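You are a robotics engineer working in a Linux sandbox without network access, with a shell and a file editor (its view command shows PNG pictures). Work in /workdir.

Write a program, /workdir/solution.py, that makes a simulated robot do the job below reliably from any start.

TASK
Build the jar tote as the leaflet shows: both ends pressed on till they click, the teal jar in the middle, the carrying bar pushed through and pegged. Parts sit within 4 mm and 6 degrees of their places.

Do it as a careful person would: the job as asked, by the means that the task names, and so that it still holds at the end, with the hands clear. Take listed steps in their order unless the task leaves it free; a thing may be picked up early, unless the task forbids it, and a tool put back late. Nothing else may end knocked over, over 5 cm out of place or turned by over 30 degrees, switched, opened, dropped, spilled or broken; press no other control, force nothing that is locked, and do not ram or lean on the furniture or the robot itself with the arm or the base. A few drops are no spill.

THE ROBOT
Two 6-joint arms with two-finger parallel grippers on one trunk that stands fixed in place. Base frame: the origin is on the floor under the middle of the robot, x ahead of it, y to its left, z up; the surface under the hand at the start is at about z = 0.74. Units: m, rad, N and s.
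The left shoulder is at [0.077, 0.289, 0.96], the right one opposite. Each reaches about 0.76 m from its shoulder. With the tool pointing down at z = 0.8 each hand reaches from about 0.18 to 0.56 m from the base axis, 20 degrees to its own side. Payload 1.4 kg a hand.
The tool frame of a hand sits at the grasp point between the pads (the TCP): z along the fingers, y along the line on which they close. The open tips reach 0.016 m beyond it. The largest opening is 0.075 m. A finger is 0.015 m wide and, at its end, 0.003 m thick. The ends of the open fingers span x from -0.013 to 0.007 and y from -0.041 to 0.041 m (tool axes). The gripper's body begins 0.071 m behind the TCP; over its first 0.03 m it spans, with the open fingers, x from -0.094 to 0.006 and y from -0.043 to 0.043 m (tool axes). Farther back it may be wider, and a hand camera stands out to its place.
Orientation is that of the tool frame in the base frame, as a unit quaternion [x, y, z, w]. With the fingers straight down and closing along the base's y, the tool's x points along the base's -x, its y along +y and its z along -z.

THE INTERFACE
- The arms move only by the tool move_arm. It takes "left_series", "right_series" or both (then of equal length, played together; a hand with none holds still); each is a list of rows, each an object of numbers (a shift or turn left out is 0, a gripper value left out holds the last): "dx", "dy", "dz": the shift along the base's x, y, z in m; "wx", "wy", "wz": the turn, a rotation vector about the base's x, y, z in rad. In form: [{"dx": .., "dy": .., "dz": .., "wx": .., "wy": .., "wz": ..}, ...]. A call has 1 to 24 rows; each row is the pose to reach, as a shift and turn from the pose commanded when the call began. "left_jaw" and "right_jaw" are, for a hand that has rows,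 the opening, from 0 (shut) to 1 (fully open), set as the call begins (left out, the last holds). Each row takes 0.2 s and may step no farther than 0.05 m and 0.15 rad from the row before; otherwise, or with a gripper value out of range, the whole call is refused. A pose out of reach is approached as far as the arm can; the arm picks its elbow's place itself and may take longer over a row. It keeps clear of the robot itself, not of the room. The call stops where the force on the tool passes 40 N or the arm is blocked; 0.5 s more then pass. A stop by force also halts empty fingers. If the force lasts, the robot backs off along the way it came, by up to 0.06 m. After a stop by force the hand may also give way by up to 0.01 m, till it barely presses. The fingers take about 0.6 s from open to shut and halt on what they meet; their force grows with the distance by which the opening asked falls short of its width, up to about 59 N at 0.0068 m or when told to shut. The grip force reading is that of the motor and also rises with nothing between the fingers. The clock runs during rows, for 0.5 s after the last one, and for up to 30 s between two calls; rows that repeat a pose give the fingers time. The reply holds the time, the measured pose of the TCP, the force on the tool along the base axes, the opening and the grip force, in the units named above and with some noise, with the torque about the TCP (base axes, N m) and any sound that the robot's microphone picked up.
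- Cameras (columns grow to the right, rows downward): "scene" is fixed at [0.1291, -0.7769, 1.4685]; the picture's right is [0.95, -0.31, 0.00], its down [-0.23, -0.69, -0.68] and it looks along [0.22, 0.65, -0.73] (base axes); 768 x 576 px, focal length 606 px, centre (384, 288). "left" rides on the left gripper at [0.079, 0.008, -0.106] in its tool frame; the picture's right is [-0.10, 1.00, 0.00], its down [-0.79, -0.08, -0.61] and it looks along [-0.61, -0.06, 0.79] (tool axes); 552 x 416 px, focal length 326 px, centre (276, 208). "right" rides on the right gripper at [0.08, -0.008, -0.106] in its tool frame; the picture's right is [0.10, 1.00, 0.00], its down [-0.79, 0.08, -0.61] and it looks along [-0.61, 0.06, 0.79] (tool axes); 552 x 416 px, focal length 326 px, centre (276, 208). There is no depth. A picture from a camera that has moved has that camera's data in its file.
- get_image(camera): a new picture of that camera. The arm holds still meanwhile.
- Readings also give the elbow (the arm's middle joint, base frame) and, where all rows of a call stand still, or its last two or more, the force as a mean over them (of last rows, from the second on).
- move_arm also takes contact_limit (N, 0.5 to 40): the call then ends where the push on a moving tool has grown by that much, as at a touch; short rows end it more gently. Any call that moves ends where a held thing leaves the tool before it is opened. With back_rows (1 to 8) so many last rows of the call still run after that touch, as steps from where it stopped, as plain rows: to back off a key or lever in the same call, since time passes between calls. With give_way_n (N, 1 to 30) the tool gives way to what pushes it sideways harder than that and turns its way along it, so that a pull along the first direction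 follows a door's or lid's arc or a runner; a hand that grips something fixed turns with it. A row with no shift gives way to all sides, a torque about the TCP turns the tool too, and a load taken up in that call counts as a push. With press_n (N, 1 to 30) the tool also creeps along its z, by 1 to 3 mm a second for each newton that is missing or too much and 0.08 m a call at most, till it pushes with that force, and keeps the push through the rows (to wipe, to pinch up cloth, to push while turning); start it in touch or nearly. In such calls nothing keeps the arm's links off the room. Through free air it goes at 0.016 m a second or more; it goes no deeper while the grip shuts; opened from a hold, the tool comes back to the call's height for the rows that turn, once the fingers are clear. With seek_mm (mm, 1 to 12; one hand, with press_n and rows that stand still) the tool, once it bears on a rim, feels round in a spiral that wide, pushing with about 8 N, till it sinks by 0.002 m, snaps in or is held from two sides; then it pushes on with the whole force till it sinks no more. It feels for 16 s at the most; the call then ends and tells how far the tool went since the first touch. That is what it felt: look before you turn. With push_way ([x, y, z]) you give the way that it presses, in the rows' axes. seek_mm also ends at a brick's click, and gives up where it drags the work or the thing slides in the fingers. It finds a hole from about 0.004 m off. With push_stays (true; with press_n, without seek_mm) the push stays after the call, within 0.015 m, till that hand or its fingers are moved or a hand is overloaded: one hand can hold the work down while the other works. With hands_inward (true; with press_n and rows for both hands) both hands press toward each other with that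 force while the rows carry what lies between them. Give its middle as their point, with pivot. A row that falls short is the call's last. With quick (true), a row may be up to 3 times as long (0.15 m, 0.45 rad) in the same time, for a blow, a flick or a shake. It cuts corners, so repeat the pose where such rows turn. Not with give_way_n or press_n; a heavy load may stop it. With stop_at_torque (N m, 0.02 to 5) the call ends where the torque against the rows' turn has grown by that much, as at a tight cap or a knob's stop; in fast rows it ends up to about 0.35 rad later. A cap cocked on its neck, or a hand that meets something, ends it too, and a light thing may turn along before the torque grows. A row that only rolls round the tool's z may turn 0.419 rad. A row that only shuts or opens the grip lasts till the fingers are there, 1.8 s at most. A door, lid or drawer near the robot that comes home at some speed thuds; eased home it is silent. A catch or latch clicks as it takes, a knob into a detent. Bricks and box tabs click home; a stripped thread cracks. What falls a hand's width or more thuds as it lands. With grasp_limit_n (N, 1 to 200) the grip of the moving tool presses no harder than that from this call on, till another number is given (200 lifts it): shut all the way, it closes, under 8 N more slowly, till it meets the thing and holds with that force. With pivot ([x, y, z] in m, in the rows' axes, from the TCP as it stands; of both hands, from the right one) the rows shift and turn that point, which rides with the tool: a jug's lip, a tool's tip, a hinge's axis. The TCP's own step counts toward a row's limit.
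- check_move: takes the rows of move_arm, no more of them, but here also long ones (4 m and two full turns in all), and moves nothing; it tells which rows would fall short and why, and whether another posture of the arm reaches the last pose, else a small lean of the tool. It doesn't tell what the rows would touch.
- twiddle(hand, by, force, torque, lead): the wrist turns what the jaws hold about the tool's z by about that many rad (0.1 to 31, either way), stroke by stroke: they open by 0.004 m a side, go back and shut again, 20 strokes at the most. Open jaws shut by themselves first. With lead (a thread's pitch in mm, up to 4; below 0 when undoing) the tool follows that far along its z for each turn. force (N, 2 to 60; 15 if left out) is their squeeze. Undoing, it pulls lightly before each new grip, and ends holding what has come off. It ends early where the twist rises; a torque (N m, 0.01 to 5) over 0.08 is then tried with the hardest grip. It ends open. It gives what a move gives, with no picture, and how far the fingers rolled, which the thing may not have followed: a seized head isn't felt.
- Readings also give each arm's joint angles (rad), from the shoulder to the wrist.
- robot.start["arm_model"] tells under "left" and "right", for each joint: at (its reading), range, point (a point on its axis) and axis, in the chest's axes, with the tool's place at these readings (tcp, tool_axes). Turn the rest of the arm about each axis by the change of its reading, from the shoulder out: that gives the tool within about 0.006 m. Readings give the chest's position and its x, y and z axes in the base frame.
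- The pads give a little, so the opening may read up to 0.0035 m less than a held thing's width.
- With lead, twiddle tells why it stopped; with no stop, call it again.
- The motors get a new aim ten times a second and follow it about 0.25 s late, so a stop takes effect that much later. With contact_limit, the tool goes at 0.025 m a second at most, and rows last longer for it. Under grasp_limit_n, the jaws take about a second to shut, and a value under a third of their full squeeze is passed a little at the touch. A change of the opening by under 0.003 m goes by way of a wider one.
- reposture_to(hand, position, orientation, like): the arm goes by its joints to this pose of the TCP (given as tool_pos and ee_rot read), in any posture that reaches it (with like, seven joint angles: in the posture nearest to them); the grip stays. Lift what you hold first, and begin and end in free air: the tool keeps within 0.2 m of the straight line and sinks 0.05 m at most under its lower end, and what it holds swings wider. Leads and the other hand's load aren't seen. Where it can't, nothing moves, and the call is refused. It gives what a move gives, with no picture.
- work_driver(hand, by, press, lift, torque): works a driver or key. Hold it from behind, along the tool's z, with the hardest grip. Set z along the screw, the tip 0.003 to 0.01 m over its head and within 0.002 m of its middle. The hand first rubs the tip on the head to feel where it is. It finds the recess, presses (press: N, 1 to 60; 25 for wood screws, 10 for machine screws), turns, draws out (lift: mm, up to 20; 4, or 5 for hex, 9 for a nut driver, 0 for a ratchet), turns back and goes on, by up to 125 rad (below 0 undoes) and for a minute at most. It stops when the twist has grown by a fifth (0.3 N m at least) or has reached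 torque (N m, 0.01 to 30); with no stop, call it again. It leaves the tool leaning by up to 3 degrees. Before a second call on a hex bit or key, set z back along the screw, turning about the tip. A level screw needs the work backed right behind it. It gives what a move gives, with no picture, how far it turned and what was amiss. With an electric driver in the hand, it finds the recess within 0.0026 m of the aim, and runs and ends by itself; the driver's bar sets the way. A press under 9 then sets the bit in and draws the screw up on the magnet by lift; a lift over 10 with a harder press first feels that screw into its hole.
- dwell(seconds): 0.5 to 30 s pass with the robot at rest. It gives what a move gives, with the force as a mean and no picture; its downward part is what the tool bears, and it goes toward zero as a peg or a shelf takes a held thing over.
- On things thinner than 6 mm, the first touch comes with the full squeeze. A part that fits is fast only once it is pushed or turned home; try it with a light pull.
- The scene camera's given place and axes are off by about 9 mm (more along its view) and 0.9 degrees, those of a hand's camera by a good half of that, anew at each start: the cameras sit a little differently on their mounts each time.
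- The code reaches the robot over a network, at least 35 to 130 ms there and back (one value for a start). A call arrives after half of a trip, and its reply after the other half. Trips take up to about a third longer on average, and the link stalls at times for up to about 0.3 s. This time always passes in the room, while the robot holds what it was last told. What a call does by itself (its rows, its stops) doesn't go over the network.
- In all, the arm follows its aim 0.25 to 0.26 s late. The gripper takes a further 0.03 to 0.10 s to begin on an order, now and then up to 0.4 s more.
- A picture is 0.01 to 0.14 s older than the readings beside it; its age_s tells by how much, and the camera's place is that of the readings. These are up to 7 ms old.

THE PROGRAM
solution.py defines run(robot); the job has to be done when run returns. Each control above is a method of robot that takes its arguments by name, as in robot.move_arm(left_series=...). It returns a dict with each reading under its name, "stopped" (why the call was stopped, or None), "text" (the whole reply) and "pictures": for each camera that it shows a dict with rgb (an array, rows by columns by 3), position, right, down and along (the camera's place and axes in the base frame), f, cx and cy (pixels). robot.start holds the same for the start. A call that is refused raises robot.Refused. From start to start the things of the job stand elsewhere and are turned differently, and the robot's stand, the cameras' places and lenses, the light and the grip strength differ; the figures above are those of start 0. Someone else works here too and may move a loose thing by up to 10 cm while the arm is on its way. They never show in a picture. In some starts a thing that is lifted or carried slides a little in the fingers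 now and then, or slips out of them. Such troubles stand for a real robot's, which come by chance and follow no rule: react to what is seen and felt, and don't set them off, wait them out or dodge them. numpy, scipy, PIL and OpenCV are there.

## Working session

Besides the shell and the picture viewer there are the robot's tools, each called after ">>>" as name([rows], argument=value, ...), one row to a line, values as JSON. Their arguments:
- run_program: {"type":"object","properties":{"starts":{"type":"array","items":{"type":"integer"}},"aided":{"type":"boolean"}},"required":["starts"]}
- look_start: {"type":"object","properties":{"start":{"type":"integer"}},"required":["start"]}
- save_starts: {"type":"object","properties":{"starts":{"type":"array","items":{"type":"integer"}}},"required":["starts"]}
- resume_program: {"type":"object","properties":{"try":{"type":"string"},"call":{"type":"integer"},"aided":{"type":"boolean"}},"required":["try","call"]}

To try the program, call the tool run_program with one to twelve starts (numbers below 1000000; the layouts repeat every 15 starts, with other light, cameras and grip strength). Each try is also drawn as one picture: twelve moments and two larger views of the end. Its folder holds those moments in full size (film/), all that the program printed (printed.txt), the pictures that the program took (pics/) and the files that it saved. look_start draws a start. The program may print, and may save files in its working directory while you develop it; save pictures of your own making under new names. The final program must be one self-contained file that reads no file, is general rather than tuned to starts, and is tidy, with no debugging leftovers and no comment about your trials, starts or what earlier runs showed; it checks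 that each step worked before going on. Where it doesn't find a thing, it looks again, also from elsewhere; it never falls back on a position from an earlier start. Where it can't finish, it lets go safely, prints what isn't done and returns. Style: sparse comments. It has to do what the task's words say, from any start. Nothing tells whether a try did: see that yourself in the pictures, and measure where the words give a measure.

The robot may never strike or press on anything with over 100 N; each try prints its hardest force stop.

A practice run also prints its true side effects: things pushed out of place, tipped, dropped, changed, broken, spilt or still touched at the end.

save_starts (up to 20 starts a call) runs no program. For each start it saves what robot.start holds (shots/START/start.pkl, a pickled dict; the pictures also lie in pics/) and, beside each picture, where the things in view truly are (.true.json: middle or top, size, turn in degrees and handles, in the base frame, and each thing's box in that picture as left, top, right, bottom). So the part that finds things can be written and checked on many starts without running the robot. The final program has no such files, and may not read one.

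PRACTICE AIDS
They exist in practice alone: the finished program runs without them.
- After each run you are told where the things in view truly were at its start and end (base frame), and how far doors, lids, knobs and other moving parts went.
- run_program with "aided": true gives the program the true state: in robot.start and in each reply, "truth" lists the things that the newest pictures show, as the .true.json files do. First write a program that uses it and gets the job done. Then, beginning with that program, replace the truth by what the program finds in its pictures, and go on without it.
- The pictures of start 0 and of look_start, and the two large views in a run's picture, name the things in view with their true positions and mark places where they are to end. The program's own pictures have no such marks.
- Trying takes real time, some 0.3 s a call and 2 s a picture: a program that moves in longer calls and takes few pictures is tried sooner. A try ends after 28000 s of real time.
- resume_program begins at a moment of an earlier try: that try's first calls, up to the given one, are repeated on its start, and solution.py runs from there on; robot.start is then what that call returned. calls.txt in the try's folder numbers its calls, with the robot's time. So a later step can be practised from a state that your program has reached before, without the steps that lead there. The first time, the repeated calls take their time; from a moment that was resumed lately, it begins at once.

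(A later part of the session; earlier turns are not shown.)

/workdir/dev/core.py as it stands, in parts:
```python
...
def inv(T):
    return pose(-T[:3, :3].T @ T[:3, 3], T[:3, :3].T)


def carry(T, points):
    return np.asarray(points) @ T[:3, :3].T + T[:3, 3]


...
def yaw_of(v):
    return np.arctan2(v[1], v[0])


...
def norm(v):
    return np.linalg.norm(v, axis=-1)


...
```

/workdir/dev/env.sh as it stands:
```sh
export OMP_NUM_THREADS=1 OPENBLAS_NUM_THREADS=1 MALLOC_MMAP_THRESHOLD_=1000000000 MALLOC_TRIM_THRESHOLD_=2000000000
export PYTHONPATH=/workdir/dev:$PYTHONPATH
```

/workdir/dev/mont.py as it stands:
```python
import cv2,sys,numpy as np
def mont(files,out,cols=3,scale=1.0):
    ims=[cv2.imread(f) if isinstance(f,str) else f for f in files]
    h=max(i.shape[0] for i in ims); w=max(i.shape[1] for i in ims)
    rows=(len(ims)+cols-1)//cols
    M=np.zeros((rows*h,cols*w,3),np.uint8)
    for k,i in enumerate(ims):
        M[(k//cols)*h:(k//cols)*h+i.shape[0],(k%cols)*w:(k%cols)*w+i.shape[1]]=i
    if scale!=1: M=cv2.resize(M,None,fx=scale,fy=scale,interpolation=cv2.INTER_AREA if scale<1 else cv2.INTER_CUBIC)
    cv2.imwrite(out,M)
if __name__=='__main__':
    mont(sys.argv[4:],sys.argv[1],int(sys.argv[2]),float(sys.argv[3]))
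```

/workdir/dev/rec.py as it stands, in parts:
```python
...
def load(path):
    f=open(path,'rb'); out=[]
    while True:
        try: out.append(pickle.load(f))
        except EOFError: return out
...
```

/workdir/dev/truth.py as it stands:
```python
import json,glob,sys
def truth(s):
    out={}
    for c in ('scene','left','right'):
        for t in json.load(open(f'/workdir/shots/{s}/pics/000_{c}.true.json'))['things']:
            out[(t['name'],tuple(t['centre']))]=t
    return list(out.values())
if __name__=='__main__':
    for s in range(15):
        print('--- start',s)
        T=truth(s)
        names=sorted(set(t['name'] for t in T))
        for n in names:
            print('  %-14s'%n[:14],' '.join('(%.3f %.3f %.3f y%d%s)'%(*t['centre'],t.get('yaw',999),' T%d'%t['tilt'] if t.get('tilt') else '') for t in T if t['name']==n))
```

```bash
cd /workdir; grep -h -o "out of reach[^}]*" runs/024_start*/live.txt | cut -c1-500 | head -12; echo; cd dev; . ./env.sh; python - <<'E'
import pickle,collections
D=pickle.load(open('/workdir/runs/027_start4/checks.pkl','rb'))
c=collections.Counter()
for d in D: c[d[4][:400].split('(')[-1][:200].translate(str.maketrans('','','0123456789'))]+=1
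for k,v in c.most_common(12): print(v,k)
E
python t_self.py | cut -c1-200; cat ../runs/024_start9/calls.txt | sed -n 335,342p | cut -c1-400
```

```text
184 every row is in reach
92 row : the arm would meet the robot's body; short by . m and . rad; no clear posture reaches the last pose from here)
60 row : the arm would meet the other arm; short by . m and . rad; no clear posture reaches the last pose from here)
35 row : the arm would meet the other arm; short by . m and . rad; another posture of the arm reaches the last pose)
5 row : the arm would meet the other arm; short by . m and . rad; no clear posture reaches the last pose from here; it does with the tool turned by [., ., -.] rad about the base ax
5 row : the arm would meet the other arm; short by . m and . rad; no clear posture reaches the last pose from here; it does with the tool turned by [., -., .] rad about the base axe
5 row : the arm would meet the other arm; short by . m and . rad; no clear posture reaches the last pose from here; it does with the tool turned by [., ., .] rad about the base axe
4 row : the arm would meet the robot's body; short by . m and . rad; no clear posture reaches the last pose from here; it does with the tool turned by [-., ., -.] rad about the bas
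4 row : the arm would meet the other arm; short by . m and . rad; no clear posture reaches the last pose from here; it does with the tool turned by [., ., -.] rad about the base axe
4 row : the arm would meet the other arm; short by . m and . rad; no clear posture reaches the last pose from here; it does with the tool turned by [., -., -.] rad about the base a
4 row : the arm would meet the other arm; short by . m and . rad; no clear posture reaches the last pose from here; it does with the tool turned by [-., -., .] rad about the base ax
3 row : the arm would meet the robot's body; short by . m and . rad; no clear posture reaches the last pose from here; it does with the tool turned by [-., ., .] rad about the base a
Counter({'ok': 184, 'the arm would meet the other arm': 161, "the arm would meet the robot's body": 121})
9032 [[-22.  24. -40. -12. -18.]
 [ -9.  26. -27.   8.   0.]
 [  2.  28. -17.  36.  11.]
 [ 14.  32.  -4.  88.  25.]]
he other arm r [  7.  34. -20. 133.   7.] ((0), (2)) 47 ((12), (16)) [ 0.77  0.17  0.68 -0.38  0.49 -0.07]
he other arm l [ 32.  33. -14. 215.  56.] ((0), (1)) 16 ((13), (27)) [-0.66 -0.05  0.55 -0.35  0.35  0.43]
he other arm r [ 44.  26.  -5. 203.  74.] ((0), (3)) 16 ((30), (16)) [ 0.64  0.09  0.38 -0.16  0.15 -0.34]
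he other arm l [ 49.  39. -15. 194.  66.] ((0), (1)) 46 ((35), (69)) [-0.67 -0.05  0.54 -0.53 -0.45 -0.41]
he other arm r [ 52.  46. -19. 213.  31.] ((0), (0)) 5 ((15), (16)) [ 0.73  0.25  0.69 -0.81 -0.15  0.24]
he other arm l [ 58.  39.  -7. 232.  69.] ((0), (2)) 0 ((13), (27)) [-0.59 -0.06  0.59 -0.52  0.33 -0.43]
he other arm r [ 67.  30. -28. 207.  84.] ((0), (3)) 47 ((13), (13)) [ 0.61  0.2   0.18 -0.27  0.56 -0.16]
he other arm r [ 71.  42. -13. 181.  31.] ((0), (2)) 47 ((13), (42)) [ 0.64  0.3   0.5  -0.64  0.65 -0.25]
he other arm l [ 78.  39. -27. 230.  98.] ((0), (2)) 0 ((26), (27)) [-0.66 -0.02  0.3  -0.52 -0.12  0.05]
he other arm l [ 80.  39. -21. 231.  87.] ((0), (2)) 0 ((24), (27)) [-0.63 -0.03  0.39 -0.52 -0.05 -0.37]
he other arm l [ 83.  45. -12. 229. 109.] ((0), (1)) 5 ((22), (35)) [-0.56  0.07  0.48 -0.76  0.1  -0.12]
he other arm r [ 87.  41.  11. 226. 105.] ((0), (1)) 5 ((11), (13)) [ 0.58  0.26  0.38 -0.6  -0.54 -0.28]
he other arm r [ 91.  44.  -4. 209. 128.] ((0), (1)) 43 ((34), (13)) [ 0.8  -0.22  0.39 -0.69  0.11  0.13]
he other arm r [ 93.  45.   3. 224.  85.] ((0), (1)) 5 ((27), (70)) [ 0.6   0.25  0.43 -0.76  0.36 -0.12]
he other arm l [100.  46. -16. 147.  39.] ((0), (1)) 16 ((26), (41)) [-0.76 -0.11  0.62 -0.78 -0.34  0.66]
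he other arm r [101.  53.  17. 230. 117.] ((0), (0)) 0 ((35), (13)) [ 0.66 -0.3   0.68 -1.19 -0.57 -0.05]
he other arm l [103.  36. -23. 225.  91.] ((0), (2)) 5 ((22), (35)) [-0.62  0.14  0.35 -0.43  0.14 -0.63]
he other arm l [105.  46. -30. 159.  72.] ((0), (1)) 16 ((25), (33)) [-0.84 -0.06  0.57 -0.8   0.1   0.6 ]
he other arm l [109.  43. -35. 196.  86.] ((0), (2)) 16 ((34), (21)) [-0.58 -0.01  0.41 -0.69 -0.58  0.54]
he other arm l [114.  48.   2. 231. 179.] ((0), (1)) 0 ((64), (27)) [-0.6  -0.35  0.42 -0.88  0.26  0.12]
he other arm r [117.  29.  -6. 136.  36.] ((26), (1)) 16 ((13), (42)) [ 0.84  0.3   0.3  -0.24 -0.1  -1.38]
he other arm l [120.  43. -31. 206. 124.] ((0), (2)) 16 ((36), (22)) [-0.61  0.    0.31 -0.68 -0.37  0.48]
he other arm r [123.  55. -19. 205.  71.] ((0), (1)) 4 ((9), (16)) [ 0.77  0.64  0.76 -1.55 -0.89  0.65]
he other arm r [126.  45.  -6. 222.  41.] ((0), (0)) 5 ((13), (42)) [ 0.63  0.26  0.59 -0.79 -0.92 -0.92]
he other arm r [132.  53.  -8. 212.  56.] ((0), (1)) 16 ((13), (54)) [ 0.68  0.32  0.54 -1.2   0.69 -0.29]
he other arm r [136.  46. -30. 214.  73.] ((0), (2)) 4 ((12), (44)) [ 0.7   0.5   0.24 -0.8  -0.07 -0.1 ]
he other arm r [139.  42. -15. 227. 161.] ((0), (3)) 5 ((69), (31)) [ 0.57  0.16  0.14 -0.63  0.13 -0.46]
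he other arm l [140.  43. -11. 205. 159.] ((0), (2)) 16 ((60), (24)) [-0.63 -0.19  0.29 -0.69  0.07  0.59]
he other arm r [144.  46. -12. 223. 101.] ((0), (1)) 5 ((13), (34)) [ 0.62  0.21  0.3  -0.82 -0.34 -0.38]
he other arm l [147.  42. -24. 228.  79.] ((0), (1)) 34 ((35), (21)) [-0.59 -0.05  0.44 -0.63 -0.54 -0.98]
he other arm r [149.  47. -16. 224. 133.] ((0), (2)) 5 ((12), (13)) [ 0.6   0.2   0.19 -0.83 -0.44 -0.08]
he other arm l [151.  44.  -9. 221. 172.] ((0), (3)) 9 ((72), (27)) [-0.76 -0.16  0.29 -0.7   0.47 -0.79]
he other arm l [153.  49.  -2. 199. 217.] ((0), (1)) 16 ((44), (12)) [-0.57 -0.45  0.39 -0.94 -0.21  0.57]
he other arm r [159.  49.   1. 236. 176.] ((0), (2)) 1 ((71), (13)) [ 0.34 -0.21  0.38 -0.92  0.42 -0.74]
he other arm l [163.  53.   7. 232. 156.] ((0), (2)) 1 ((11), (27)) [-0.49  0.45  0.45 -1.2   0.59 -0.63]
he other arm l [165.  51. -39. 231. 160.] ((0), (2)) 5 ((31), (21)) [-0.51  0.15  0.35 -1.09 -0.63  0.65]
he other arm r [167.  53. -26. 218. 133.] ((0), (2)) 5 ((27), (31)) [ 0.67  0.25  0.32 -1.27  0.94 -0.47]
he other arm r [170.  44.  -8. 197. 128.] ((0), (2)) 16 ((39), (13)) [ 0.51 -0.14  0.37 -0.72  0.3  -0.99]
he other arm r [172.  47. -18. 230. 146.] ((0), (1)) 0 ((16), (16)) [ 0.67 -0.05  0.32 -0.85 -0.55 -0.66]
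he other arm r [179.  41. -13. 158.  32.] ((22), (1)) 16 ((13), (42)) [ 0.82  0.21  0.38 -0.62  0.32 -1.5 ]
he other arm l [182.  51.  -3. 227.  96.] ((0), (1)) 5 ((13), (13)) [-0.59  0.12  0.38 -1.04  0.45  0.55]
he other arm r [184.  44.  -9. 222.  80.] ((0), (1)) 5 ((13), (34)) [ 0.63  0.25  0.3  -0.74 -0.59 -0.91]
he other arm r [188.  47.  -7. 176.  80.] ((26), (0)) 16 ((13), (40)) [ 0.8   0.17  0.47 -0.83 -0.28 -1.23]
he other arm l [192.  53.  -2. 231. 102.] ((0), (1)) 2 ((13), (34)) [-0.5   0.29  0.44 -1.18  0.14  0.61]
he other arm r [196.  51.   6. 206. 253.] ((0), (3)) 11 ((67), (13)) [ 0.86 -0.33  0.33 -1.09 -0.53  1.  ]
he other arm r [199.  48. -16. 227. 145.] ((7), (3)) 16 ((16), (16)) [ 0.64 -0.13  0.44 -0.91 -0.39 -1.07]
he other arm r [201.  42.   5. 149. 246.] ((7), (4)) 16 ((47), (11)) [ 0.61 -0.36  0.18 -0.62  0.29 -1.26]
he other arm r [209.  53. -11. 222. 133.] ((7), (3)) 5 ((25), (58)) [ 0.7   0.1   0.5  -1.18 -0.02  1.3 ]
he other arm r [216.  50.  -9. 231. 197.] ((7), (3)) 0 ((43), (13)) [ 0.59 -0.19  0.33 -1.   -0.3  -1.17]
he other arm l [223.  52. -45. 224. 166.] ((7), (4)) 5 ((21), (25)) [-0.61  0.17  0.32 -1.11 -0.18 -1.25]
he other arm r [228.  52. -28. 229. 239.] ((7), (4)) 16 ((64), (13)) [ 0.58 -0.17  0.21 -1.11  0.12 -1.18]
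he other arm l [230.  53. -15. 230. 204.] ((0), (2)) 2 ((22), (34)) [-0.52  0.34  0.23 -1.18 -0.12 -0.6 ]
he other arm r [235.  54. -31. 191. 149.] ((7), (4)) 8 ((35), (22)) [ 0.95  0.12  0.28 -1.34 -0.37 -1.01]
he other arm r [241.  55. -18. 222. 220.] ((7), (5)) 4 ((14), (34)) [ 0.62  0.35  0.09 -1.47 -0.24  1.28]
robot's body r [-22.  39. 460. 185.  57.] ((0), (0)) 5 ((5), (5)) [-0.45 -0.4   0.91 -0.55  0.66  0.61]
robot's body l [-18.  31. 329. 197.   1.] ((0), (1)) 8 ((11), (3)) [-0.91  0.15  0.8  -0.29  0.59  0.59]
robot's body l [-15.  45. 456. 242.  12.] ((0), (0)) 0 ((4), (5)) [-0.04  0.27  0.89 -0.74  0.43  0.24]
robot's body r [-14.  47. 462. 187.  61.] ((0), (0)) 5 ((5), (5)) [-0.39 -0.43  0.92 -0.86  0.1   0.01]
robot's body r [-12.  35. 476. 202.  19.] ((27), (0)) 5 ((5), (5)) [-0.35 -0.31  0.92 -0.4  -0.16  0.8 ]
robot's body r [-11.  34. 415. 224.  27.] ((0), (1)) 47 ((35), (42)) [ 0.22 -0.26  0.84 -0.37  0.31 -0.18]
robot's body r [ -7.  33. 381. 163.  17.] ((26), (0)) 16 ((43), (0)) [ 0.5   0.01  0.89 -0.34  0.36 -0.77]
robot's body r [ -6.  31. 459. 247.   8.] ((26), (0)) 0 ((16), (42)) [-0.24  0.19  0.83 -0.3   0.19 -0.69]
robot's body l [ -4.  37. 398. 230.   7.] ((26), (0)) 0 ((11), (4)) [-0.66 -0.14  0.98 -0.47  0.43 -0.54]
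robot's body l [ -2.  29. 366. 121.  -8.] ((23), (0)) 46 ((16), (4)) [-0.46  0.26  0.97 -0.24 -0.74  0.76]
robot's body r [  1.  50. 500. 247.   5.] ((0), (0)) 0 ((0), (0)) [-0.22  0.18  0.98 -0.98 -0.55 -0.3 ]
robot's body r [  2.  33. 483. 242.  -3.] ((23), (0)) 0 ((10), (42)) [ 0.07  0.31  1.02 -0.35 -0.7   0.82]
robot's body r [  3.  33.  -2. 217.   1.] ((0), (1)) 5 ((15), (16)) [ 0.67  0.34  0.65 -0.34 -0.37 -0.27]
robot's body l [  9.  47. 430. 236.  -0.] ((0), (0)) 0 ((5), (5)) [-0.39  0.17  0.94 -0.83  0.09 -0.4 ]
robot's body l [ 11.  44. 337.  81.   3.] ((6), (0)) 46 ((46), (2)) [-0.68 -0.47  1.26 -0.72 -0.99  0.95]
robot's body l [ 15.  48. 365. 208.   4.] ((0), (0)) 42 ((13), (1)) [-0.75  0.21  0.83 -0.87  0.11  0.16]
robot's body l [ 21.  39. 338. 133.   0.] ((27), (0)) 42 ((13), (2)) [-0.89 -0.14  0.9  -0.53 -0.26  0.59]
robot's body l [ 23.  43. 330. 174.  -7.] ((26), (0)) 12 ((13), (2)) [-1.04 -0.09  1.06 -0.66  0.51 -0.94]
robot's body l [ 32.  41. 339. 134.  -7.] ((27), (0)) 16 ((16), (3)) [-0.6  -0.08  0.94 -0.59 -0.37  1.1 ]
robot's body l [ 41.  42. 446. 242.   6.] ((0), (0)) 0 ((5), (5)) [-0.06  0.    0.88 -0.62 -0.42 -0.91]
robot's body l [ 47.  55. 243.   4.  -7.] ((0), (0)) 34 ((35), (2)) [-1.52 -0.43  1.18 -1.47 -0.25 -0.26]
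robot's body r [ 57.  45. 372. 172.  -3.] ((26), (0)) 16 ((16), (1)) [ 0.37 -0.17  0.97 -0.77  0.44 -1.07]
robot's body r [ 66.  54. 472. 248.   2.] ((0), (0)) 0 ((16), (0)) [-0.3   0.55  1.07 -1.3   0.67 -0.8 ]
robot's body l [ 69.  49. 354. 206.   7.] ((0), (0)) 5 ((13), (1)) [-0.84  0.23  0.97 -0.97  0.49 -0.78]
robot's body l [ 75.  53. 273. 161.   2.] ((0), (0)) 42 ((34), (0)) [-0.85  0.09  0.82 -1.25 -0.42  0.21]
robot's body l [ 78.  53. 447. 240.   4.] ((0), (0)) 0 ((5), (5)) [-0.14  0.25  0.98 -1.24  0.95  0.6 ]
robot's body l [ 89.  54. 317. 179.   9.] ((7), (0)) 14 ((13), (2)) [-1.01 -0.01  1.14 -1.34  0.63 -1.37]
robot's body r [ 94.  53. 297.  87.  -5.] ((7), (0)) 16 ((43), (0)) [ 0.98 -0.29  1.08 -1.2  -0.04 -1.17]
robot's body r [102.  53. 171.  69.  -7.] ((0), (0)) 14 ((35), (0)) [ 1.46  0.06  0.7  -1.22 -0.42  0.23]
robot's body l [107.  45. 154.  -4.  60.] ((0), (3)) 45 ((34), (2)) [-1.28  0.12  0.53 -0.76 -1.07  0.81]
robot's body r [114.  53. 234. 165.  -1.] ((0), (0)) 47 ((13), (42)) [ 0.85  0.43  0.65 -1.23  0.5  -0.09]
robot's body l [115.  43. 108. -14. 231.] ((0), (2)) 44 ((35), (9)) [-1.46 -0.46  0.28 -0.69 -0.42  0.32]
robot's body l [123.  53.  99.  -7. 235.] ((0), (1)) 44 ((35), (9)) [-1.2  -0.58  0.58 -1.29 -1.02  0.49]
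robot's body l [127.  49. 377. 200.   6.] ((19), (0)) 16 ((16), (0)) [-0.56  0.6   0.81 -0.94  0.25  1.8 ]
robot's body l [144.  44. 269. 102.   2.] ((27), (0)) 16 ((16), (2)) [-0.92  0.32  0.55 -0.71 -0.09  1.16]
robot's body l [160.  39. 116. -24.  31.] ((27), (1)) 16 ((13), (3)) [-1.49  0.16  0.34 -0.53  0.15  1.24]
robot's body l [173.  55. 140. -19. 140.] ((0), (2)) 65 ((34), (4)) [-1.45 -0.34  0.81 -1.48 -0.68  1.34]
robot's body r [189.  50.  43. -20. 135.] ((0), (5)) 16 ((35), (3)) [ 1.44  0.21  0.17 -1.04  0.89 -1.3 ]
robot's body r [197.  41. 148. -15. 330.] ((0), (5)) 47 ((35), (8)) [ 1.25 -0.45  0.07 -0.61  0.94 -1.52]
robot's body l [225.  55. 116. 144.  -6.] ((0), (1)) 8 ((34), (0)) [-1.17  0.4   0.39 -1.41 -0.38 -0.32]
335 643.8 s move_arm
336 643.8 s get_image
337 648.9 s move_arm
338 652.1 s move_arm
339 653.1 s move_arm
340 653.1 s get_image
341 654.3 s move_arm
342 654.3 s get_image
```

```bash
cd /workdir; grep -l "out of reach" runs/*/live.txt runs/*/printed.txt 2>/dev/null | head; grep -h "reach" runs/02[56]_start4/printed.txt runs/02[56]_start4/live.txt 2>/dev/null| cut -c1-600 | head -8; ls runs/025_start4 runs/026_start4; sed -n 1,60p runs/026_start4/printed.txt | cut -c1-400
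```

```text
runs/003_start0/printed.txt
runs/026_start4/printed.txt
CHECK {'stopped': None, 'text': 'every row is in reach', 'every row is in reach': '', 'truth': [{'name': 'tote floor', 'centre': [0.384, 0.016, 0.751], 'size': [0.26, 0.11, 0.023], 'yaw': -128.0, 'tilt': 0, 'foot_top_z': [0.74, 0.763]}, {'name': 'turned peg', 'centre': [0.266, -0.309, 0.766], 'size': [0.014, 0.014, 0.053], 'yaw': 137.0, 'tilt': 0, 'foot_top_z': [0.74, 0.793]}, {'name': 'turned peg', 'centre': [0.273, -0.195, 0.766], 'size': [0.014, 0.014, 0.053], 'yaw': 57.0, 'tilt': 0, 'foot_top_z': [0.74, 0.793]}, {'name': 'side slat', 'centre': [0.551, 0.039, 0.754], 'size': [0.254, 0.012, 
CHECK {'stopped': None, 'text': 'every row is in reach', 'every row is in reach': '', 'truth': [{'name': 'tote floor', 'centre': [0.384, 0.016, 0.751], 'size': [0.26, 0.11, 0.023], 'yaw': -128.0, 'tilt': 0, 'foot_top_z': [0.74, 0.763]}, {'name': 'turned peg', 'centre': [0.266, -0.309, 0.766], 'size': [0.014, 0.014, 0.053], 'yaw': 137.0, 'tilt': 0, 'foot_top_z': [0.74, 0.793]}, {'name': 'turned peg', 'centre': [0.273, -0.195, 0.766], 'size': [0.014, 0.014, 0.053], 'yaw': 57.0, 'tilt': 0, 'foot_top_z': [0.74, 0.793]}, {'name': 'side slat', 'centre': [0.551, 0.039, 0.754], 'size': [0.254, 0.012, 
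CHECK {'stopped': None, 'text': 'left hand would fall short: row 6 (row 6: joint 6 at its end (1 is at the shoulder); short by 0.021 m and 1.937 rad; another posture of the arm reaches the last pose)', 'left hand would fall short': 'row 6 (row 6: joint 6 at its end (1 is at the shoulder); short by 0.021 m and 1.937 rad; another posture of the arm reaches the last pose)', 'truth': [{'name': 'tote floor', 'centre': [0.384, 0.016, 0.751], 'size': [0.26, 0.11, 0.023], 'yaw': -128.0, 'tilt': 0, 'foot_top_z': [0.74, 0.763]}, {'name': 'turned peg', 'centre': [0.266, -0.309, 0.766], 'size': [0.014, 0.
right [ 1.48  0.1   0.44 -0.67 -0.73 -1.44] [ 1.48 -0.15  0.44 -0.56 -0.29 -1.45] clear 39 None ["right hand out of reach, approached as far as the arm can: row 7 (row 7: the arm would meet the robot's body; short by 0.021 m and 0.105 rad)", "right joints allow a turn about the tool's z of: [0.0, -1.92]"]
left [-0.12 -0.25  0.82 -0.55 -0.29 -0.37] [ 0.05 -0.21  0.77 -0.47 -0.4  -0.05] clear 38 None ["left hand out of reach, approached as far as the arm can: row 8 (row 8: the arm would meet the robot's body; short by 0.004 m and 0.105 rad)", "left joints allow a turn about the tool's z of: [0.0, -1.745]"]
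runs/025_start4:
calls.txt
drives.pkl
film
film.png
looks.pkl
pics
printed.txt
solution.py

runs/026_start4:
a.pkl
b.pkl
c.pkl
calls.txt
drives.pkl
film
film.png
looks.pkl
pics
printed.txt
solution.py
left [-0.01 -0.33  0.44 -0.49 -0.    0.01] [-0.01 -0.33  0.44 -0.49  0.    0.  ] clear 38 None ["left joints allow a turn about the tool's z of: [2.269, -2.269]"]
left [ 0.   -0.35  0.45 -0.5   0.   -0.  ] [ 0.01 -0.35  0.45 -0.51  0.   -0.  ] clear 38 None ["left joints allow a turn about the tool's z of: [2.269, -2.269]"]
right [ 0.07  0.02  0.19 -0.39 -0.   -0.43] [ 0.07  0.02  0.2  -0.39 -0.   -0.43] clear 39 None ["right joints allow a turn about the tool's z of: [1.571, -2.618]"]
right [-0.74 -0.32  0.43 -0.49 -0.   -0.03] [-0.73 -0.33  0.44 -0.5   0.01 -0.04] clear 39 None ["right joints allow a turn about the tool's z of: [2.094, -2.269]"]
right [-0.8  -0.35  0.45 -0.5   0.    0.  ] [-0.82 -0.36  0.45 -0.5   0.    0.02] clear 39 None ["right joints allow a turn about the tool's z of: [2.269, -2.094]"]
left [-0.33 -0.06  0.27 -0.51  0.11  0.67] [-0.33 -0.07  0.29 -0.51  0.11  0.67] clear 37 None ["left joints allow a turn about the tool's z of: [2.967, -1.396]"]
left [-0.77  0.32  0.04 -0.5   0.25  1.53] [-0.77  0.33  0.01 -0.48  0.26  1.53] clear 37 None ["left joints allow a turn about the tool's z of: [3.665, -0.349]"]
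left [-0.86  0.4  -0.02 -0.5   0.28  1.72] [-0.87  0.42 -0.03 -0.5   0.29  1.73] clear 37 None ["left joints allow a turn about the tool's z of: [3.84, -0.175]"]
left [-0.86  0.56 -0.02 -0.5   0.28  1.72] [-0.87  0.57 -0.01 -0.5   0.28  1.72] clear 37 None ["left joints allow a turn about the tool's z of: [3.84, -0.175]"]
right [-0.17 -0.36  0.45 -0.5   0.   -0.39] [-0.18 -0.36  0.45 -0.5   0.   -0.39] clear 39 None ["right joints allow a turn about the tool's z of: [1.745, -2.618]"]
right [ 0.69 -0.35  0.45 -0.5   0.   -0.94] [ 0.69 -0.34  0.44 -0.51 -0.   -0.93] clear 29 None ["right joints allow a turn about the tool's z of: [1.047, -3.316]"]
right [ 1.45 -0.35  0.45 -0.5   0.   -1.42] [ 1.46 -0.35  0.45 -0.5  -0.   -1.43] clear 39 None ["right joints allow a turn about the tool's z of: [0.524, -1.396]"]
right [ 1.48 -0.35  0.45 -0.5   0.   -1.44] [ 1.48 -0.34  0.45 -0.5  -0.   -1.44] clear 39 None ["right joints allow a turn about the tool's z of: [0.524, -1.222]"]
right [ 1.48  0.1   0.44 -0.67 -0.73 -1.44] [ 1.48 -0.15  0.44 -0.56 -0.29 -1.45] clear 39 None ["right hand out of reach, approached as far as the arm can: row 7 (row 7: the arm would meet the robot's body; short by 0.021 m and 0.105 rad)", "right joints allow a turn about the tool's z of: [0.0, -1.92]"]
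right [ 1.48 -0.35  0.45 -0.5   0.   -1.44] [ 1.47 -0.34  0.44 -0.5  -0.   -1.44] clear 39 None ["right joints allow a turn about the tool's z of: [0.524, -1.222]"]
right [ 0.76 -0.35  0.44 -0.5  -0.   -0.99] [ 0.75 -0.35  0.45 -0.49  0.01 -0.97] clear 26 None ["right joints allow a turn about the tool's z of: [1.047, -3.316]"]
right [-0.1  -0.35  0.45 -0.5  -0.   -0.45] [-0.1  -0.35  0.46 -0.52  0.   -0.44] clear 39 None ["right joints allow a turn about the tool's z of: [1.571, -2.793]"]
right [-0.78 -0.35  0.45 -0.5  -0.   -0.01] [-0.79 -0.35  0.46 -0.5   0.   -0.01] clear 39 None ["right joints allow a turn about the tool's z of: [2.269, -2.269]"]
right [-0.8  -0.35  0.45 -0.5   0.    0.  ] [-0.81 -0.35  0.46 -0.5   0.    0.01] clear 39 None ["right joints allow a turn about the tool's z of: [2.269, -2.269]"]
left [-0.53  0.21  0.17 -0.5   0.17  1.05] [-0.53  0.21  0.19 -0.5   0.18  1.05] clear 37 None ["left joints allow a turn about the tool's z of: [3.316, -0.873]"]
left [-0.1  -0.25  0.4  -0.5   0.03  0.19] [-0.09 -0.24  0.38 -0.48  0.02  0.18] clear 38 None ["left joints allow a turn about the tool's z of: [2.443, -1.92]"]
left [-0.   -0.35  0.45 -0.5   0.    0.  ] [ 0.   -0.36  0.46 -0.5  -0.01 -0.  ] clear 38 None ["left joints allow a turn about the tool's z of: [2.269, -2.269]"]
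right [-0.09  0.03  0.39 -0.91  0.08  0.08] [-0.1   0.    0.4  -0.9   0.08  0.09] clear 39 None ["right joints allow a turn about the tool's z of: [2.269, -1.92]"]
right [ 0.76  0.48  0.31 -1.41  0.18  0.17] [ 0.75  0.51  0.28 -1.42  0.19  0.19] clear 39 None ["right joints allow a turn about the tool's z of: [2.269, -1.92]"]
right [ 0.87  0.54  0.3  -1.47  0.19  0.18] [ 0.88  0.56  0.28 -1.47  0.19  0.18] clear 39 None ["right joints allow a turn about the tool's z of: [2.269, -1.92]"]
left [ 0.22 -0.22  0.67 -0.41 -0.43  0.26] [ 0.22 -0.22  0.67 -0.42 -0.43  0.25] clear 34 None ["left joints allow a turn about the tool's z of: [2.618, -1.571]"]
left [ 0.25 -0.2   0.7  -0.4  -0.5   0.3 ] [ 0.26 -0.19  0.71 -0.4  -0.5   0.3 ] clear 25 None ["left joints allow a turn about the tool's z of: [2.618, -1.396]"]
left [-0.12 -0.25  0.82 -0.55 -0.29 -0.37] [ 0.05 -0.21  0.77 -0.47 -0.4  -0.05] clear 38 None ["left hand out of reach, approached as far as the arm can: row 8 (row 8: the arm would meet the robot's body; short by 0.004 m and 0.105 rad)", "left joints allow a turn about the tool's z of: [0.0, -1.745]"]
left [ 0.   -0.35  0.46 -0.5  -0.01 -0.  ] [-0.01 -0.36  0.49 -0.51  0.   -0.  ] clear 38 None ["left joints allow a turn about the tool's z of: [2.269, -2.269]"]
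left [ 0.   -0.35  0.45 -0.5   0.   -0.  ] [-0.01 -0.36  0.43 -0.5   0.01  0.01] clear 38 None ["left joints allow a turn about the tool's z of: [2.269, -2.094]"]
right [ 0.16  0.17  0.35 -1.05  0.11  0.11] [ 0.16  0.17  0.37 -1.08  0.11  0.11] clear 39 None ["right joints allow a turn about the tool's z of: [2.269, -1.92]"]
right [-0.69 -0.29  0.44 -0.56  0.01  0.01] [-0.71 -0.29  0.43 -0.55  0.01  0.01] clear 39 None ["right joints allow a turn about the tool's z of: [2.269, -2.094]"]
right [-0.8  -0.35  0.45 -0.5   0.    0.  ] [-0.81 -0.36  0.45 -0.49 -0.    0.  ] clear 39 None ["right joints allow a turn about the tool's z of: [2.269, -2.269]"]
left [-0.49 -0.2   0.3  -0.3   0.    0.  ] [-0.5  -0.21  0.29 -0.29 -0.   -0.  ] clear 37 None ["left joints allow a turn about the tool's z of: [2.094, -2.269]"]
left [-0.5 -0.2  0.3 -0.3  0.   0. ] [-0.5  -0.19  0.29 -0.3  -0.   -0.  ] clear 37 None ["left joints allow a turn about the tool's z of: [2.269, -2.094]"]
left [-0.5  -0.2   0.3  -0.15 -0.36  0.73] [-0.51 -0.2   0.32 -0.17 -0.37  0.73] clear 37 None ["left joints allow a turn about the tool's z of: [3.142, -1.222]"]
left [-0.5 -0.2  0.3 -0.1 -0.5  1. ] [-0.5  -0.2   0.31 -0.09 -0.51  1.  ] clear 37 None ["left joints allow a turn about the tool's z of: [3.316, -1.047]"]
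left [-0.5  -0.2   0.31 -0.09 -0.12  0.3 ] [-0.5  -0.19  0.3  -0.08 -0.13  0.3 ] clear 37 None ["left joints allow a turn about the tool's z of: [2.443, -1.396]"]
left [-0.5  -0.2   0.3  -0.1   0.35 -0.55] [-0.5  -0.2   0.3  -0.1   0.34 -0.57] clear 37 None ["left joints allow a turn about the tool's z of: [1.571, -2.967]"]
left [-0.5 -0.2  0.3 -0.1  0.6 -1. ] [-0.5  -0.2   0.29 -0.12  0.6  -1.02] clear 37 None ["left joints allow a turn about the tool's z of: [0.873, -3.491]"]
```

```bash
cd /workdir; for s in 1 2 6 7 9 10; do echo "== $s"; grep -A200 "plan bar's" runs/024_start$s/live.txt | grep -E "plan|\] left|final|TROUBLE" | sed -E 's/ t[0-9]+ c[0-9]+//; s/ +/ /g' | awk '{ if ($2=="final") print $1,$2,substr($0,length($0)-130); else print substr($0,1,150)}'; done; cat dev/t_bar.py
```

```text
== 1
[293] plan bar's first end 2.4 right [60. 0. 2.] [ 0. 0. -1.] tip 0
[334] left [-0.8 -0.4 -0.9 0.4 0.3 0.4] 0 True
[334] plan bar 2.151 right [75. 0. 2.] [ 0.5 0. -0.87] tip 0
[367] left [-0.6 0.1 -0.8 -0.5 -0. 0. ] 0 True
[367] plan peg 1.956 left [ 0. 0. 45.] [ 0.87 0. -0.5 ] tip 0
[402] left [ 2.2 0.6 -0. -0.4 1.3 0. ] 0 True
[402] plan peg 2.365 right [ 0. 0. 45.] [-0.77 0. -0.64] tip 0
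[435] left [ 0.7 0.3 0.2 1.1 0.8 -0. ] 0 True
[445] final -0.1 -0.1 0.1 0. ] [ 2.3 0.6 -0.2 -0.2 1. 0. ] [-0.8 0.2 -0. -0.2 -0. 0. ] [-0. 0.1 -0.1 -0.1 0.1 0. ] [ 0.7 0.4 -0.5 0.4 -0. -0. ]
== 2
[272] plan bar's first end 1.393 right [30. 0. 2.] [ 0. 0. -1.] tip 0
[319] left [ 0.5 -0.7 -0.2 0. 0.5 -0.4] 0 True
[319] plan bar 2.15 right [75. 0. 2.] [ 0.5 0. -0.87] tip 0
[353] left [ 0.5 0.1 -0.7 0.3 0.1 -0.2] 0 True
[353] plan peg 2.021 left [ 0. 0. 45.] [ 0.87 0. -0.5 ] tip 0
[400] left [ 0.6 0.3 -0.4 -0.4 -0.2 -0. ] 0 True
[400] plan peg 1.902 right [ 0. 0. 45.] [-0.77 0. -0.64] tip 0
[427] left [1.3 0.1 0. 1.2 0.3 0. ] 0 True
[437] final .1 0.1 0. ] [ 0.4 0.4 -0.4 -0.4 -0.2 -0. ] [ 0.9 -0.5 -0.2 0.8 0.9 -0. ] [ 0.2 -0.2 0. -0.1 0.1 -0.1] [ 3.6 0.2 -0.1 -0.1 2.2 -0. ]
== 6
[303] plan bar's first end 1.395 right [30. 0. 2.] [ 0. 0. -1.] tip 0
[343] left [-2.8 -0.1 -3.1 -0.4 0.3 0.1] 0 True
[343] plan bar 0.767 left [-75. 0. 2.] [ 0.5 0. -0.87] tip 0
[379] left [ 3.3 -0.5 -0.4 0.1 0. 0. ] 0 True
[379] plan bar 0.2625 right [-60. 0. 2.] [ 0.26 0. -0.97] tip 0
[401] left [ 1.6 -0.1 -0.1 -0.2 -0. -0.1] 0 True
[401] plan peg 1.871 right [ 0. 0. 45.] [ 0.5 0. -0.87] tip 0
[448] left [ 0. 0.4 -0.4 -0.6 0.5 -0. ] 0 True
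[448] plan peg 2.007 right [ 0. 0. 45.] [ 0. 0. -1.] tip 0
[486] left [-2.5 0.8 0.3 -0.1 0.1 0. ] 0 True
[496] final 0.1 -0.1 0.1 0. ] [ 0.2 -0. -0.1 -0.1 0. 0. ] [ 0. -0. 0.1 -0.1 0.1 -0. ] [-2.3 0.9 -0.4 -0.2 0.9 0. ] [ 0.7 -0.4 -0.1 -0.1 0. 0.1]
== 7
[285] plan bar's first end 1.927 right [30. 0. 2.] [-0.26 0. -0.97] tip 0
[342] left [ 0.8 -0.8 -0.3 0.2 0.1 -0. ] 0 True
[342] plan bar 0.4625 left [-75. 0. 2.] [ 0.26 0. -0.97] tip 0
[368] left [ 1.7 0.4 0.2 -0.3 -0. 0. ] 0 True
[368] plan peg 2.134 left [ 0. 0. 45.] [ 0.77 0. -0.64] tip 0
[395] left [ 1.7 1. -0.7 -0.6 0.2 -0. ] 0 True
[395] plan peg 1.711 right [ 0. 0. 45.] [-0.77 0. -0.64] tip 0
[425] left [-2.4 -1.2 0.4 -0.9 0.1 0. ] 0 True
[435] final -0.1 -0.1 -0. 0. ] [-2.3 -1.1 0.4 -1. 0.1 0. ] [-0.8 -0.2 0. 0.1 -0. -0.1] [ 0.3 0.2 -0. -0.7 0. 0. ] [ 0.4 1.4 -0.3 -0.6 -0. -0. ]
== 9
[323] plan bar's first end 7.71 right [30. 0. 2.] [ 0.26 0. -0.97] tip 0
[333] TROUBLE no way for the right arm
[350] TROUBLE the fingers missed the bar
[352] TROUBLE the left arm was stopped: stopped in row 17 (left hand): the arm was blocked (forearm on something outside); the commanded pose is now t
[359] plan bar's first end 3.511 right [-45. 0. 2.] [ 0. 0. -1.] tip 0
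[457] left [ 2.6 -0.3 -0.6 -0.3 -0.2 -0.2] 0 True
[457] plan bar 2.15 right [75. 0. 2.] [ 0.5 0. -0.87] tip 0
== 10
[303] plan bar's first end 2.101 right [30. 0. 2.] [ 0. 0. -1.] tip 0
[340] left [ 2.1 -1. -1.3 -0.3 0.5 -0. ] 0 True
[340] plan bar 1.974 right [75. 0. 2.] [ 0.26 0. -0.97] tip 0
[388] left [-1.3 0.3 -0.3 -0. -0. 0. ] 0 True
[388] plan peg 1.266 right [ 0. 0. 45.] [ 0.5 0. -0.87] tip 0
[419] left [ 1.1 0.2 -1.1 0.3 0.8 -0. ] 0 True
[419] plan peg 1.778 right [ 0. 0. 45.] [ 0. 0. -1.] tip 0
[451] left [-0.2 1.1 -0. 0.9 -0.3 -0. ] 0 True
[461] final .1 0.1 -0.1 -0. ] [ 2.5 0.6 -0.7 0.7 -0.6 -0. ] [ 0.2 1.1 -0.1 1. -0.3 0. ] [-0.4 -0.1 0.3 -0. -0.2 0.1] [-0.2 -0. -0. 0. -0. -0. ]
from feas import *
for st in map(int,sys.argv[1:]):
    w=setup(st); J=Job.__new__(Job); J.world=w; J.setbacks=0; f=w.all('floor')[0]
    while True:
        steps=J.open_steps(); k=steps[0][0].kind
        if k=='bar': break
        th=[t for t in w.all(k) if t.site is None][0]; site=steps[0][0]
        th.site=site; th.parent=f; th.place=site.goal.copy()
    bar,=w.all('bar'); G_=GRASPS['bar']; H=np.array([g.hold for g in G_]); W=np.array([g.width for g in G_])
    print(st,'bar',bar.middle().round(2),np.degrees(yaw_of(bar.pose()[:3,0])).round(),'floor',f.place[:2,3].round(2),np.degrees(yaw_of(f.place[:3,0])).round(),w.leaflet,w.wall)
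    for arm in w.arms:
        tk=taking(w,arm,bar,bar.pose(),G_).min(1)
        for site in steps[0]:
            put=leaving(w,arm,site,H,W).min(1); o=np.argsort(put)[:4]
            print('  ',arm.hand,site.pose()[:2,3].round(2),'put',np.isfinite(put).sum(),'take',np.isfinite(tk).sum(),[(desc(G_[i]),round(put[i],1),round(tk[i],1)) for i in o if np.isfinite(put[i])])
    t0=time.process_time(); p=J.detours(steps[0],[bar]); print('  detours',[(round(c,1),a.hand,desc(g)) for c,a,t,g,_ in sorted(p,key=lambda e:e[0])[:3]],time.process_time()-t0)
```

```bash
cd /workdir/dev; . ./env.sh; cat dv.py | head -40; cat > t_c.py <<'E'
from dv import *
def looks(run):
    f=open('/workdir/runs/%s/looks.pkl'%run,'rb')
    while True:
        try: yield pickle.load(f)
        except EOFError: return
if __name__=='__main__':
  for run in sys.argv[1:]:
    print('==',run); last=None
    for L in looks(run):
        th=L['things']; fl=[t for t in th if t[0]=='floor']; bar=[t for t in th if t[0]=='bar']
        if not fl or not bar: continue
        F=fl[0][2]; b=inv(F)@bar[0][2]
        if abs(b[0,3])>.012 or b[2,3]<.15: continue
        Fw=L['eye']@F; tr={}
        for t in L['truth'] or []: tr.setdefault(t['name'],[]).append(t)
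        def loc(n):
            if 'tote floor' not in tr: return []
            f=tr['tote floor'][0]; d=Fw[:3,0]
            return [round(float((np.array(t['centre'])-f['centre'])@d*1e3),1) for k in tr if n in k for t in tr[k] if t['centre'][2]>.82 and abs(np.cross(np.array(t['centre'])-f['centre'],d)[2])<.01]
        pegs=[round((inv(F)@t[2])[0,3]*1e3,1) for t in th if t[0]=='peg' and (inv(F)@t[2])[2,3]>.1 and abs((inv(F)@t[2])[1,3])<.01]
        print(L['n'],L['cam'][0],bar[0][3],'bar %.1f'%(b[0,3]*1e3),'true',loc('bar'),'pegs',pegs,'true',loc('peg'),'ends',[round(carry(inv(F)@t[2],(0,0,.146))[0]*1e3,1) for t in th if t[0]=='end'])
E
python t_c.py 024_start2 024_start10 | sed 's/np.float64//g'
```

```text
from core import *
import pickle,json
from truth import truth
from mont import mont
np.set_printoptions(precision=2,suppress=True,linewidth=200)
U6=np.repeat([MM,DEG],3)
KIND={'tote floor':'floor','tote end':'end','side slat':'slat','carrying bar':'bar','painted jar':'jar','turned peg':'peg','slotted stand':'stand','peg block':'block'}
def things_of(tr):
    out=[[KIND[t['name']],flat(t['centre'][0],t['centre'][1],t['foot_top_z'][0]+(.008 if 'bar' in t['name'] else 0),t['yaw']*DEG)] for t in tr if t['name'] in KIND]
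    jars=[o for o in out if o[0]=='jar']
    if len(jars)==3: min(jars,key=lambda o:o[1][0,3])[0]='teal jar'
    return out
def campose(p): return pose(p['position'],Rotation.from_matrix(np.c_[p['right'],p['down'],p['along']]).as_matrix())
def start(st): return pickle.load(open(f'/workdir/shots/{st}/start.pkl','rb'))
TABLE0=np.array([-.25,-.23,4.86],np.float32)
NOB=np.zeros((0,4))
def draw(rgb,view,items,s=2,flip=True,gamma=.8):
    im=cv2.resize((255*(rgb[:,:,::-1]/255.)**gamma).astype(np.uint8),None,fx=s,fy=s,interpolation=cv2.INTER_CUBIC)
    for shape,T,bl,col in items:
        o=view.outline(shape,T,bl,4 if s<2 else 3)
        for u in view.project(carry(T,o.points)): cv2.circle(im,tuple(np.round(((u+.5)*s-.5)*16).astype(int)),10,col,-1,cv2.LINE_AA,4)
    return im[::-1,::-1].copy() if flip else im
def ba_terms(v,shape,T,bl,dE,reach=2.5,width=.7):
    "slopes wrt pose and wrt shape parameters (dE: list of edge-array derivatives), misses, weights"
    o=v.outline(shape,T,bl)
    if len(o.points)<8: return None
    u=v.project(carry(T,o.points)); off,w=v.edges(u,o,reach)
    odds=w*np.exp(-.5*(off/width)**2); share=odds/(odds.sum(1,keepdims=True)+.12); W=share.sum(1)
    miss=(share*off).sum(1)/np.maximum(W,1e-9); S=v.slopes(o,T)
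    E=np.array(shape.edges)[o.group]; t=(norm(o.points-E[:,:3])/norm(E[:,3:6]-E[:,:3]))[:,None]
    D=np.array([(((d[o.group,:3]*(1-t)+d[o.group,3:6]*t)@T[:3,:3].T)*S[:,:3]).sum(1) for d in dE]).T.reshape(len(u),-1)
    X=carry(T,o.points); ed=np.array(shape.edges)[o.group]; tang=unit(np.cross(X,(ed[:,3:6]-ed[:,:3])@T[:3,:3].T))@T[:3,:3]
    ow=ed[:,6:9]+ed[:,9:12]; tang*=np.sign((tang*ow).sum(1))[:,None]; shift=np.where(o.rim[:,None],tang,unit(ow))-ow
    D=D+np.array([d[o.group,13] for d in dE]).T*((shift@T[:3,:3].T)*S[:,:3]).sum(1)[:,None]
    return S,D,miss,W*v.trust(o,T),oTraceback (most recent call last):
  File "/workdir/dev/t_c.py", line 8, in <module>
    for run in sys.argv[1:]:
               ^^^
NameError: name 'sys' is not defined. Did you forget to import 'sys'?
```

```bash
cd /workdir/dev; . ./env.sh; sed -i '1a import sys' t_c.py; python t_c.py 024_start2 024_start10 | sed 's/np.float64//g'
```

```text
== 024_start2
348 l + bar 0.7 true [0.1] pegs [] true [] ends [(-115.0), (115.3)]
352 r + bar 0.8 true [0.1] pegs [] true [] ends [(-114.4), (115.3)]
353 l + bar 0.5 true [0.1] pegs [] true [] ends [(-114.8), (115.3)]
359 l   bar 0.5 true [0.1] pegs [] true [] ends [(-114.8), (115.3)]
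361 l   bar 0.5 true [0.1] pegs [] true [] ends [(-114.8), (115.3)]
365 l   bar 0.5 true [0.1] pegs [] true [] ends [(-114.8), (115.3)]
368 l + bar 0.6 true [0.1] pegs [(-130.3)] true [-132.0] ends [(-114.8), (115.4)]
370 l + bar 0.7 true [0.1] pegs [(-130.9)] true [-133.3] ends [(-114.7), (115.4)]
372 l + bar 0.6 true [0.1] pegs [(-132.1)] true [-134.4] ends [(-114.8), (115.4)]
375 l + bar 0.5 true [0.1] pegs [(-132.6)] true [-135.4] ends [(-114.8), (115.4)]
378 l + bar 0.1 true [-0.1] pegs [(-129.9)] true [-133.4] ends [(-114.8), (115.4)]
380 l + bar 0.8 true [0.1] pegs [(-134.5)] true [-136.5] ends [(-114.8), (115.4)]
381 l + bar 0.8 true [0.1] pegs [(-134.5)] true [-136.5] ends [(-114.8), (115.4)]
384 r + bar 0.5 true [0.1] pegs [(-136.3)] true [-137.6] ends [(-114.8), (115.4)]
390 r + bar 0.3 true [0.1] pegs [(-133.2)] true [-133.4] ends [(-114.8), (115.4)]
393 r + bar -0.0 true [-0.1] pegs [(-132.1)] true [-132.3] ends [(-114.8), (115.4)]
395 r + bar 0.2 true [-1.0] pegs [(-132.8)] true [-132.3] ends [(-114.8), (115.4)]
399 l + bar 0.0 true [-1.0] pegs [(-133.3)] true [-132.3] ends [(-114.8), (115.4)]
400 r + bar -0.3 true [-1.0] pegs [(-132.4)] true [-132.3] ends [(-114.8), (115.4)]
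405 r   bar -0.3 true [-1.0] pegs [(-132.4)] true [-132.3] ends [(-114.8), (115.4)]
407 r   bar -0.3 true [-1.0] pegs [(-132.4)] true [-132.3] ends [(-114.8), (115.4)]
411 r   bar -0.3 true [-1.0] pegs [(-132.4)] true [-132.3] ends [(-114.8), (115.4)]
414 r + bar -0.7 true [-1.0] pegs [(-132.5), (132.7)] true [-132.3, 134.5] ends [(-114.8), (115.4)]
416 r + bar -0.9 true [-1.0] pegs [(-132.5), (131.9)] true [-132.3, 133.5] ends [(-114.8), (115.4)]
418 r + bar -1.0 true [-1.0] pegs [(-132.6), (131.6)] true [-132.3, 132.5] ends [(-114.8), (115.4)]
421 r + bar -0.8 true [3.1] pegs [(-132.6), (132.2)] true [-129.3, 133.3] ends [(-114.8), (115.4)]
423 r + bar -0.8 true [3.1] pegs [(-132.6), (131.8)] true [-129.3, 133.3] ends [(-114.8), (115.4)]
427 r + bar 1.8 true [3.1] pegs [(-132.6), (134.3)] true [-129.3, 134.3] ends [(-114.8), (115.4)]
432 l + bar 1.8 true [3.1] pegs [(-132.6), (134.3)] true [-129.3, 134.3] ends [(-114.8), (120.9)]
437 r + bar 1.8 true [3.1] pegs [(-132.6), (133.6)] true [-129.3, 134.3] ends [(-114.7), (120.9)]
== 024_start10
383 l + bar -0.5 true [-1.9] pegs [] true [] ends [(113.2), (-115.4)]
387 r + bar -0.1 true [-1.9] pegs [] true [] ends [(113.2), (-114.8)]
388 l + bar -1.3 true [-1.9] pegs [] true [] ends [(113.8), (-115.0)]
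393 r   bar -1.3 true [-1.9] pegs [] true [] ends [(113.8), (-115.0)]
395 r   bar -1.3 true [-1.9] pegs [] true [] ends [(113.8), (-115.0)]
400 r   bar -1.3 true [-1.9] pegs [] true [] ends [(113.8), (-115.0)]
403 r + bar -1.0 true [-1.9] pegs [(-136.4)] true [-132.9] ends [(113.8), (-115.1)]
405 r + bar -1.0 true [-1.9] pegs [(-134.9)] true [-131.9] ends [(113.8), (-115.1)]
409 r + bar -1.0 true [-1.9] pegs [(-134.2)] true [-130.9] ends [(113.8), (-115.1)]
413 r + bar -1.0 true [0.1] pegs [(-134.6)] true [-130.9] ends [(113.8), (-115.1)]
415 r + bar -1.0 true [0.1] pegs [(-133.6)] true [-129.9] ends [(113.8), (-115.1)]
419 r + bar -1.0 true [1.1] pegs [(-132.4)] true [-129.9] ends [(113.8), (-115.1)]
422 r ? bar -1.0 true [1.1] pegs [(-132.4)] true [-129.9] ends [(113.8), (-115.1)]
424 r ? bar -1.0 true [1.1] pegs [(-132.4)] true [-130.0] ends [(113.8), (-115.1)]
428 r ? bar -1.0 true [1.1] pegs [(-132.4)] true [-130.0] ends [(113.8), (-115.1)]
430 r + bar -0.8 true [1.0] pegs [(-132.4), (132.7)] true [134.1, -130.0] ends [(113.8), (-115.1)]
432 r + bar -0.8 true [1.0] pegs [(-132.4), (133.3)] true [135.1, -130.0] ends [(113.8), (-115.1)]
436 r + bar -0.8 true [1.0] pegs [(-132.4), (133.0)] true [135.1, -130.0] ends [(113.8), (-115.1)]
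439 r + bar -0.8 true [1.0] pegs [(-132.4), (133.0)] true [135.1, -130.0] ends [(113.8), (-115.1)]
442 r + bar -0.8 true [1.0] pegs [(-132.4), (132.8)] true [135.1, -130.0] ends [(113.8), (-115.1)]
445 r + bar 0.1 true [2.0] pegs [(-132.4), (130.5)] true [133.1, -130.0] ends [(113.8), (-115.1)]
447 r + bar 1.1 true [3.0] pegs [(-132.4), (132.8)] true [135.0, -130.0] ends [(113.8), (-115.1)]
451 r + bar 1.1 true [3.0] pegs [(-132.4), (133.0)] true [134.0, -130.0] ends [(113.8), (-115.1)]
455 l + bar 1.5 true [3.0] pegs [(-130.4), (133.5)] true [134.0, -130.0] ends [(114.4), (-115.3)]
461 r + bar 1.6 true [3.0] pegs [(-130.3), (133.5)] true [134.0, -130.0] ends [(114.4), (-115.3)]
```

```bash
cd /workdir/dev; . ./env.sh; cat > t_c2.py <<'E'
from t_c import *
for run in sys.argv[1:]:
    tr={}
    LL=list(looks(run))
    for L in LL[-3:]:
        n={}
        for t in L['truth']: n.setdefault(t['name'],[]).append(t)
        for k in n:
            if len(n[k])>=len(tr.get(k,[])): tr[k]=n[k]
    f=tr['tote floor'][0]; F=L['eye']@[t for t in L['things'] if t[0]=='floor'][0][2]; R=F[:3,:3]
    print(run,'yaw',f['yaw'],np.degrees(yaw_of(R[:,0])).round(1))
    for k in ('tote end','carrying bar','turned peg'):
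        for t in tr[k]: print('   ',k,((np.array(t['centre'])-f['centre'])@R*1e3).round(1),t['yaw'],t['tilt'],t['size'])
    if len(tr['turned peg'])==2: print('    apart',norm(np.subtract(*[t['centre'] for t in tr['turned peg']]))*500)
E
python t_c2.py 024_start{1,2,6,7,10}; cat ../start0/pics/000_scene.json | head -c 600; ls ../shots/0 ../shots/0/pics
```

```text
024_start1 yaw -82.0 -82.3
    tote end [115.2   0.6  86.9] -82.0 0 [0.016, 0.11, 0.171]
    tote end [-114.9    0.3   87.1] -82.0 0 [0.016, 0.11, 0.171]
    carrying bar [  2.2   0.6 146. ] -82.0 0 [0.294, 0.016, 0.016]
    turned peg [-129.9    1.2  159.1] 78.0 3 [0.014, 0.014, 0.053]
    turned peg [133.3   0.1 158.9] -44.0 0 [0.014, 0.014, 0.053]
    apart 131.60262155443561
024_start2 yaw -98.0 -97.8
    tote end [-115.1    0.3   87.1] -98.0 0 [0.016, 0.11, 0.171]
    tote end [115.    0.7  86.9] -98.0 0 [0.016, 0.11, 0.171]
    carrying bar [  3.1   0.4 146. ] -98.0 0 [0.294, 0.016, 0.016]
    turned peg [-129.3    1.3  159.1] 142.0 2 [0.014, 0.014, 0.053]
    turned peg [134.3   0.3 158.9] 108.0 0 [0.014, 0.014, 0.053]
    apart 131.80477988297693
024_start6 yaw -88.0 -88.4
    tote end [-115.     0.1   87.1] -88.0 0 [0.016, 0.11, 0.171]
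    tote end [115.1   0.7  86.9] -88.0 0 [0.016, 0.11, 0.171]
    carrying bar [ -0.9   0.8 146. ] -88.0 0 [0.294, 0.016, 0.016]
    turned peg [131.2   1.1 158.9] 107.0 0 [0.014, 0.014, 0.053]
    turned peg [-132.9    0.4  159.1] -141.0 0 [0.014, 0.014, 0.053]
    apart 132.06059215375342
024_start7 yaw -88.0 -88.4
    tote end [-115.    -0.8   87.1] 92.0 0 [0.016, 0.11, 0.171]
    tote end [115.1   0.8  86.9] -88.0 0 [0.016, 0.11, 0.171]
    carrying bar [ -0.9   1.  146. ] -88.0 0 [0.294, 0.016, 0.016]
    turned peg [131.2   0.4 158.9] 90.0 0 [0.014, 0.014, 0.053]
    turned peg [-132.9    0.7  159.1] 159.0 0 [0.014, 0.014, 0.053]
    apart 132.04639336233308
024_start10 yaw -91.0 -90.7
    tote end [115.   -0.7  87. ] -91.0 0 [0.016, 0.11, 0.171]
    tote end [-115.    -0.4   87. ] -91.0 0 [0.016, 0.11, 0.171]
    carrying bar [  3.  -0. 146.] -91.0 0 [0.294, 0.016, 0.016]
    turned peg [134.    0.5 159. ] 89.0 0 [0.014, 0.014, 0.053]
    turned peg [-130.     0.4  159. ] -46.0 1 [0.014, 0.014, 0.053]
    apart 132.0085224521508
{"position": [0.1291, -0.7769, 1.4685], "right": [0.9493, -0.3144, 0.0], "down": [-0.2291, -0.6918, -0.6848], "along": [0.2153, 0.6501, -0.7287], "f": 606.2, "cx": 384.0, "cy": 288.0, "age_s": 0.07}../shots/0:
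pics
start.pkl

../shots/0/pics:
000_left.json
000_left.png
000_left.true.json
000_right.json
000_right.png
000_right.true.json
000_scene.json
000_scene.png
000_scene.true.json
```

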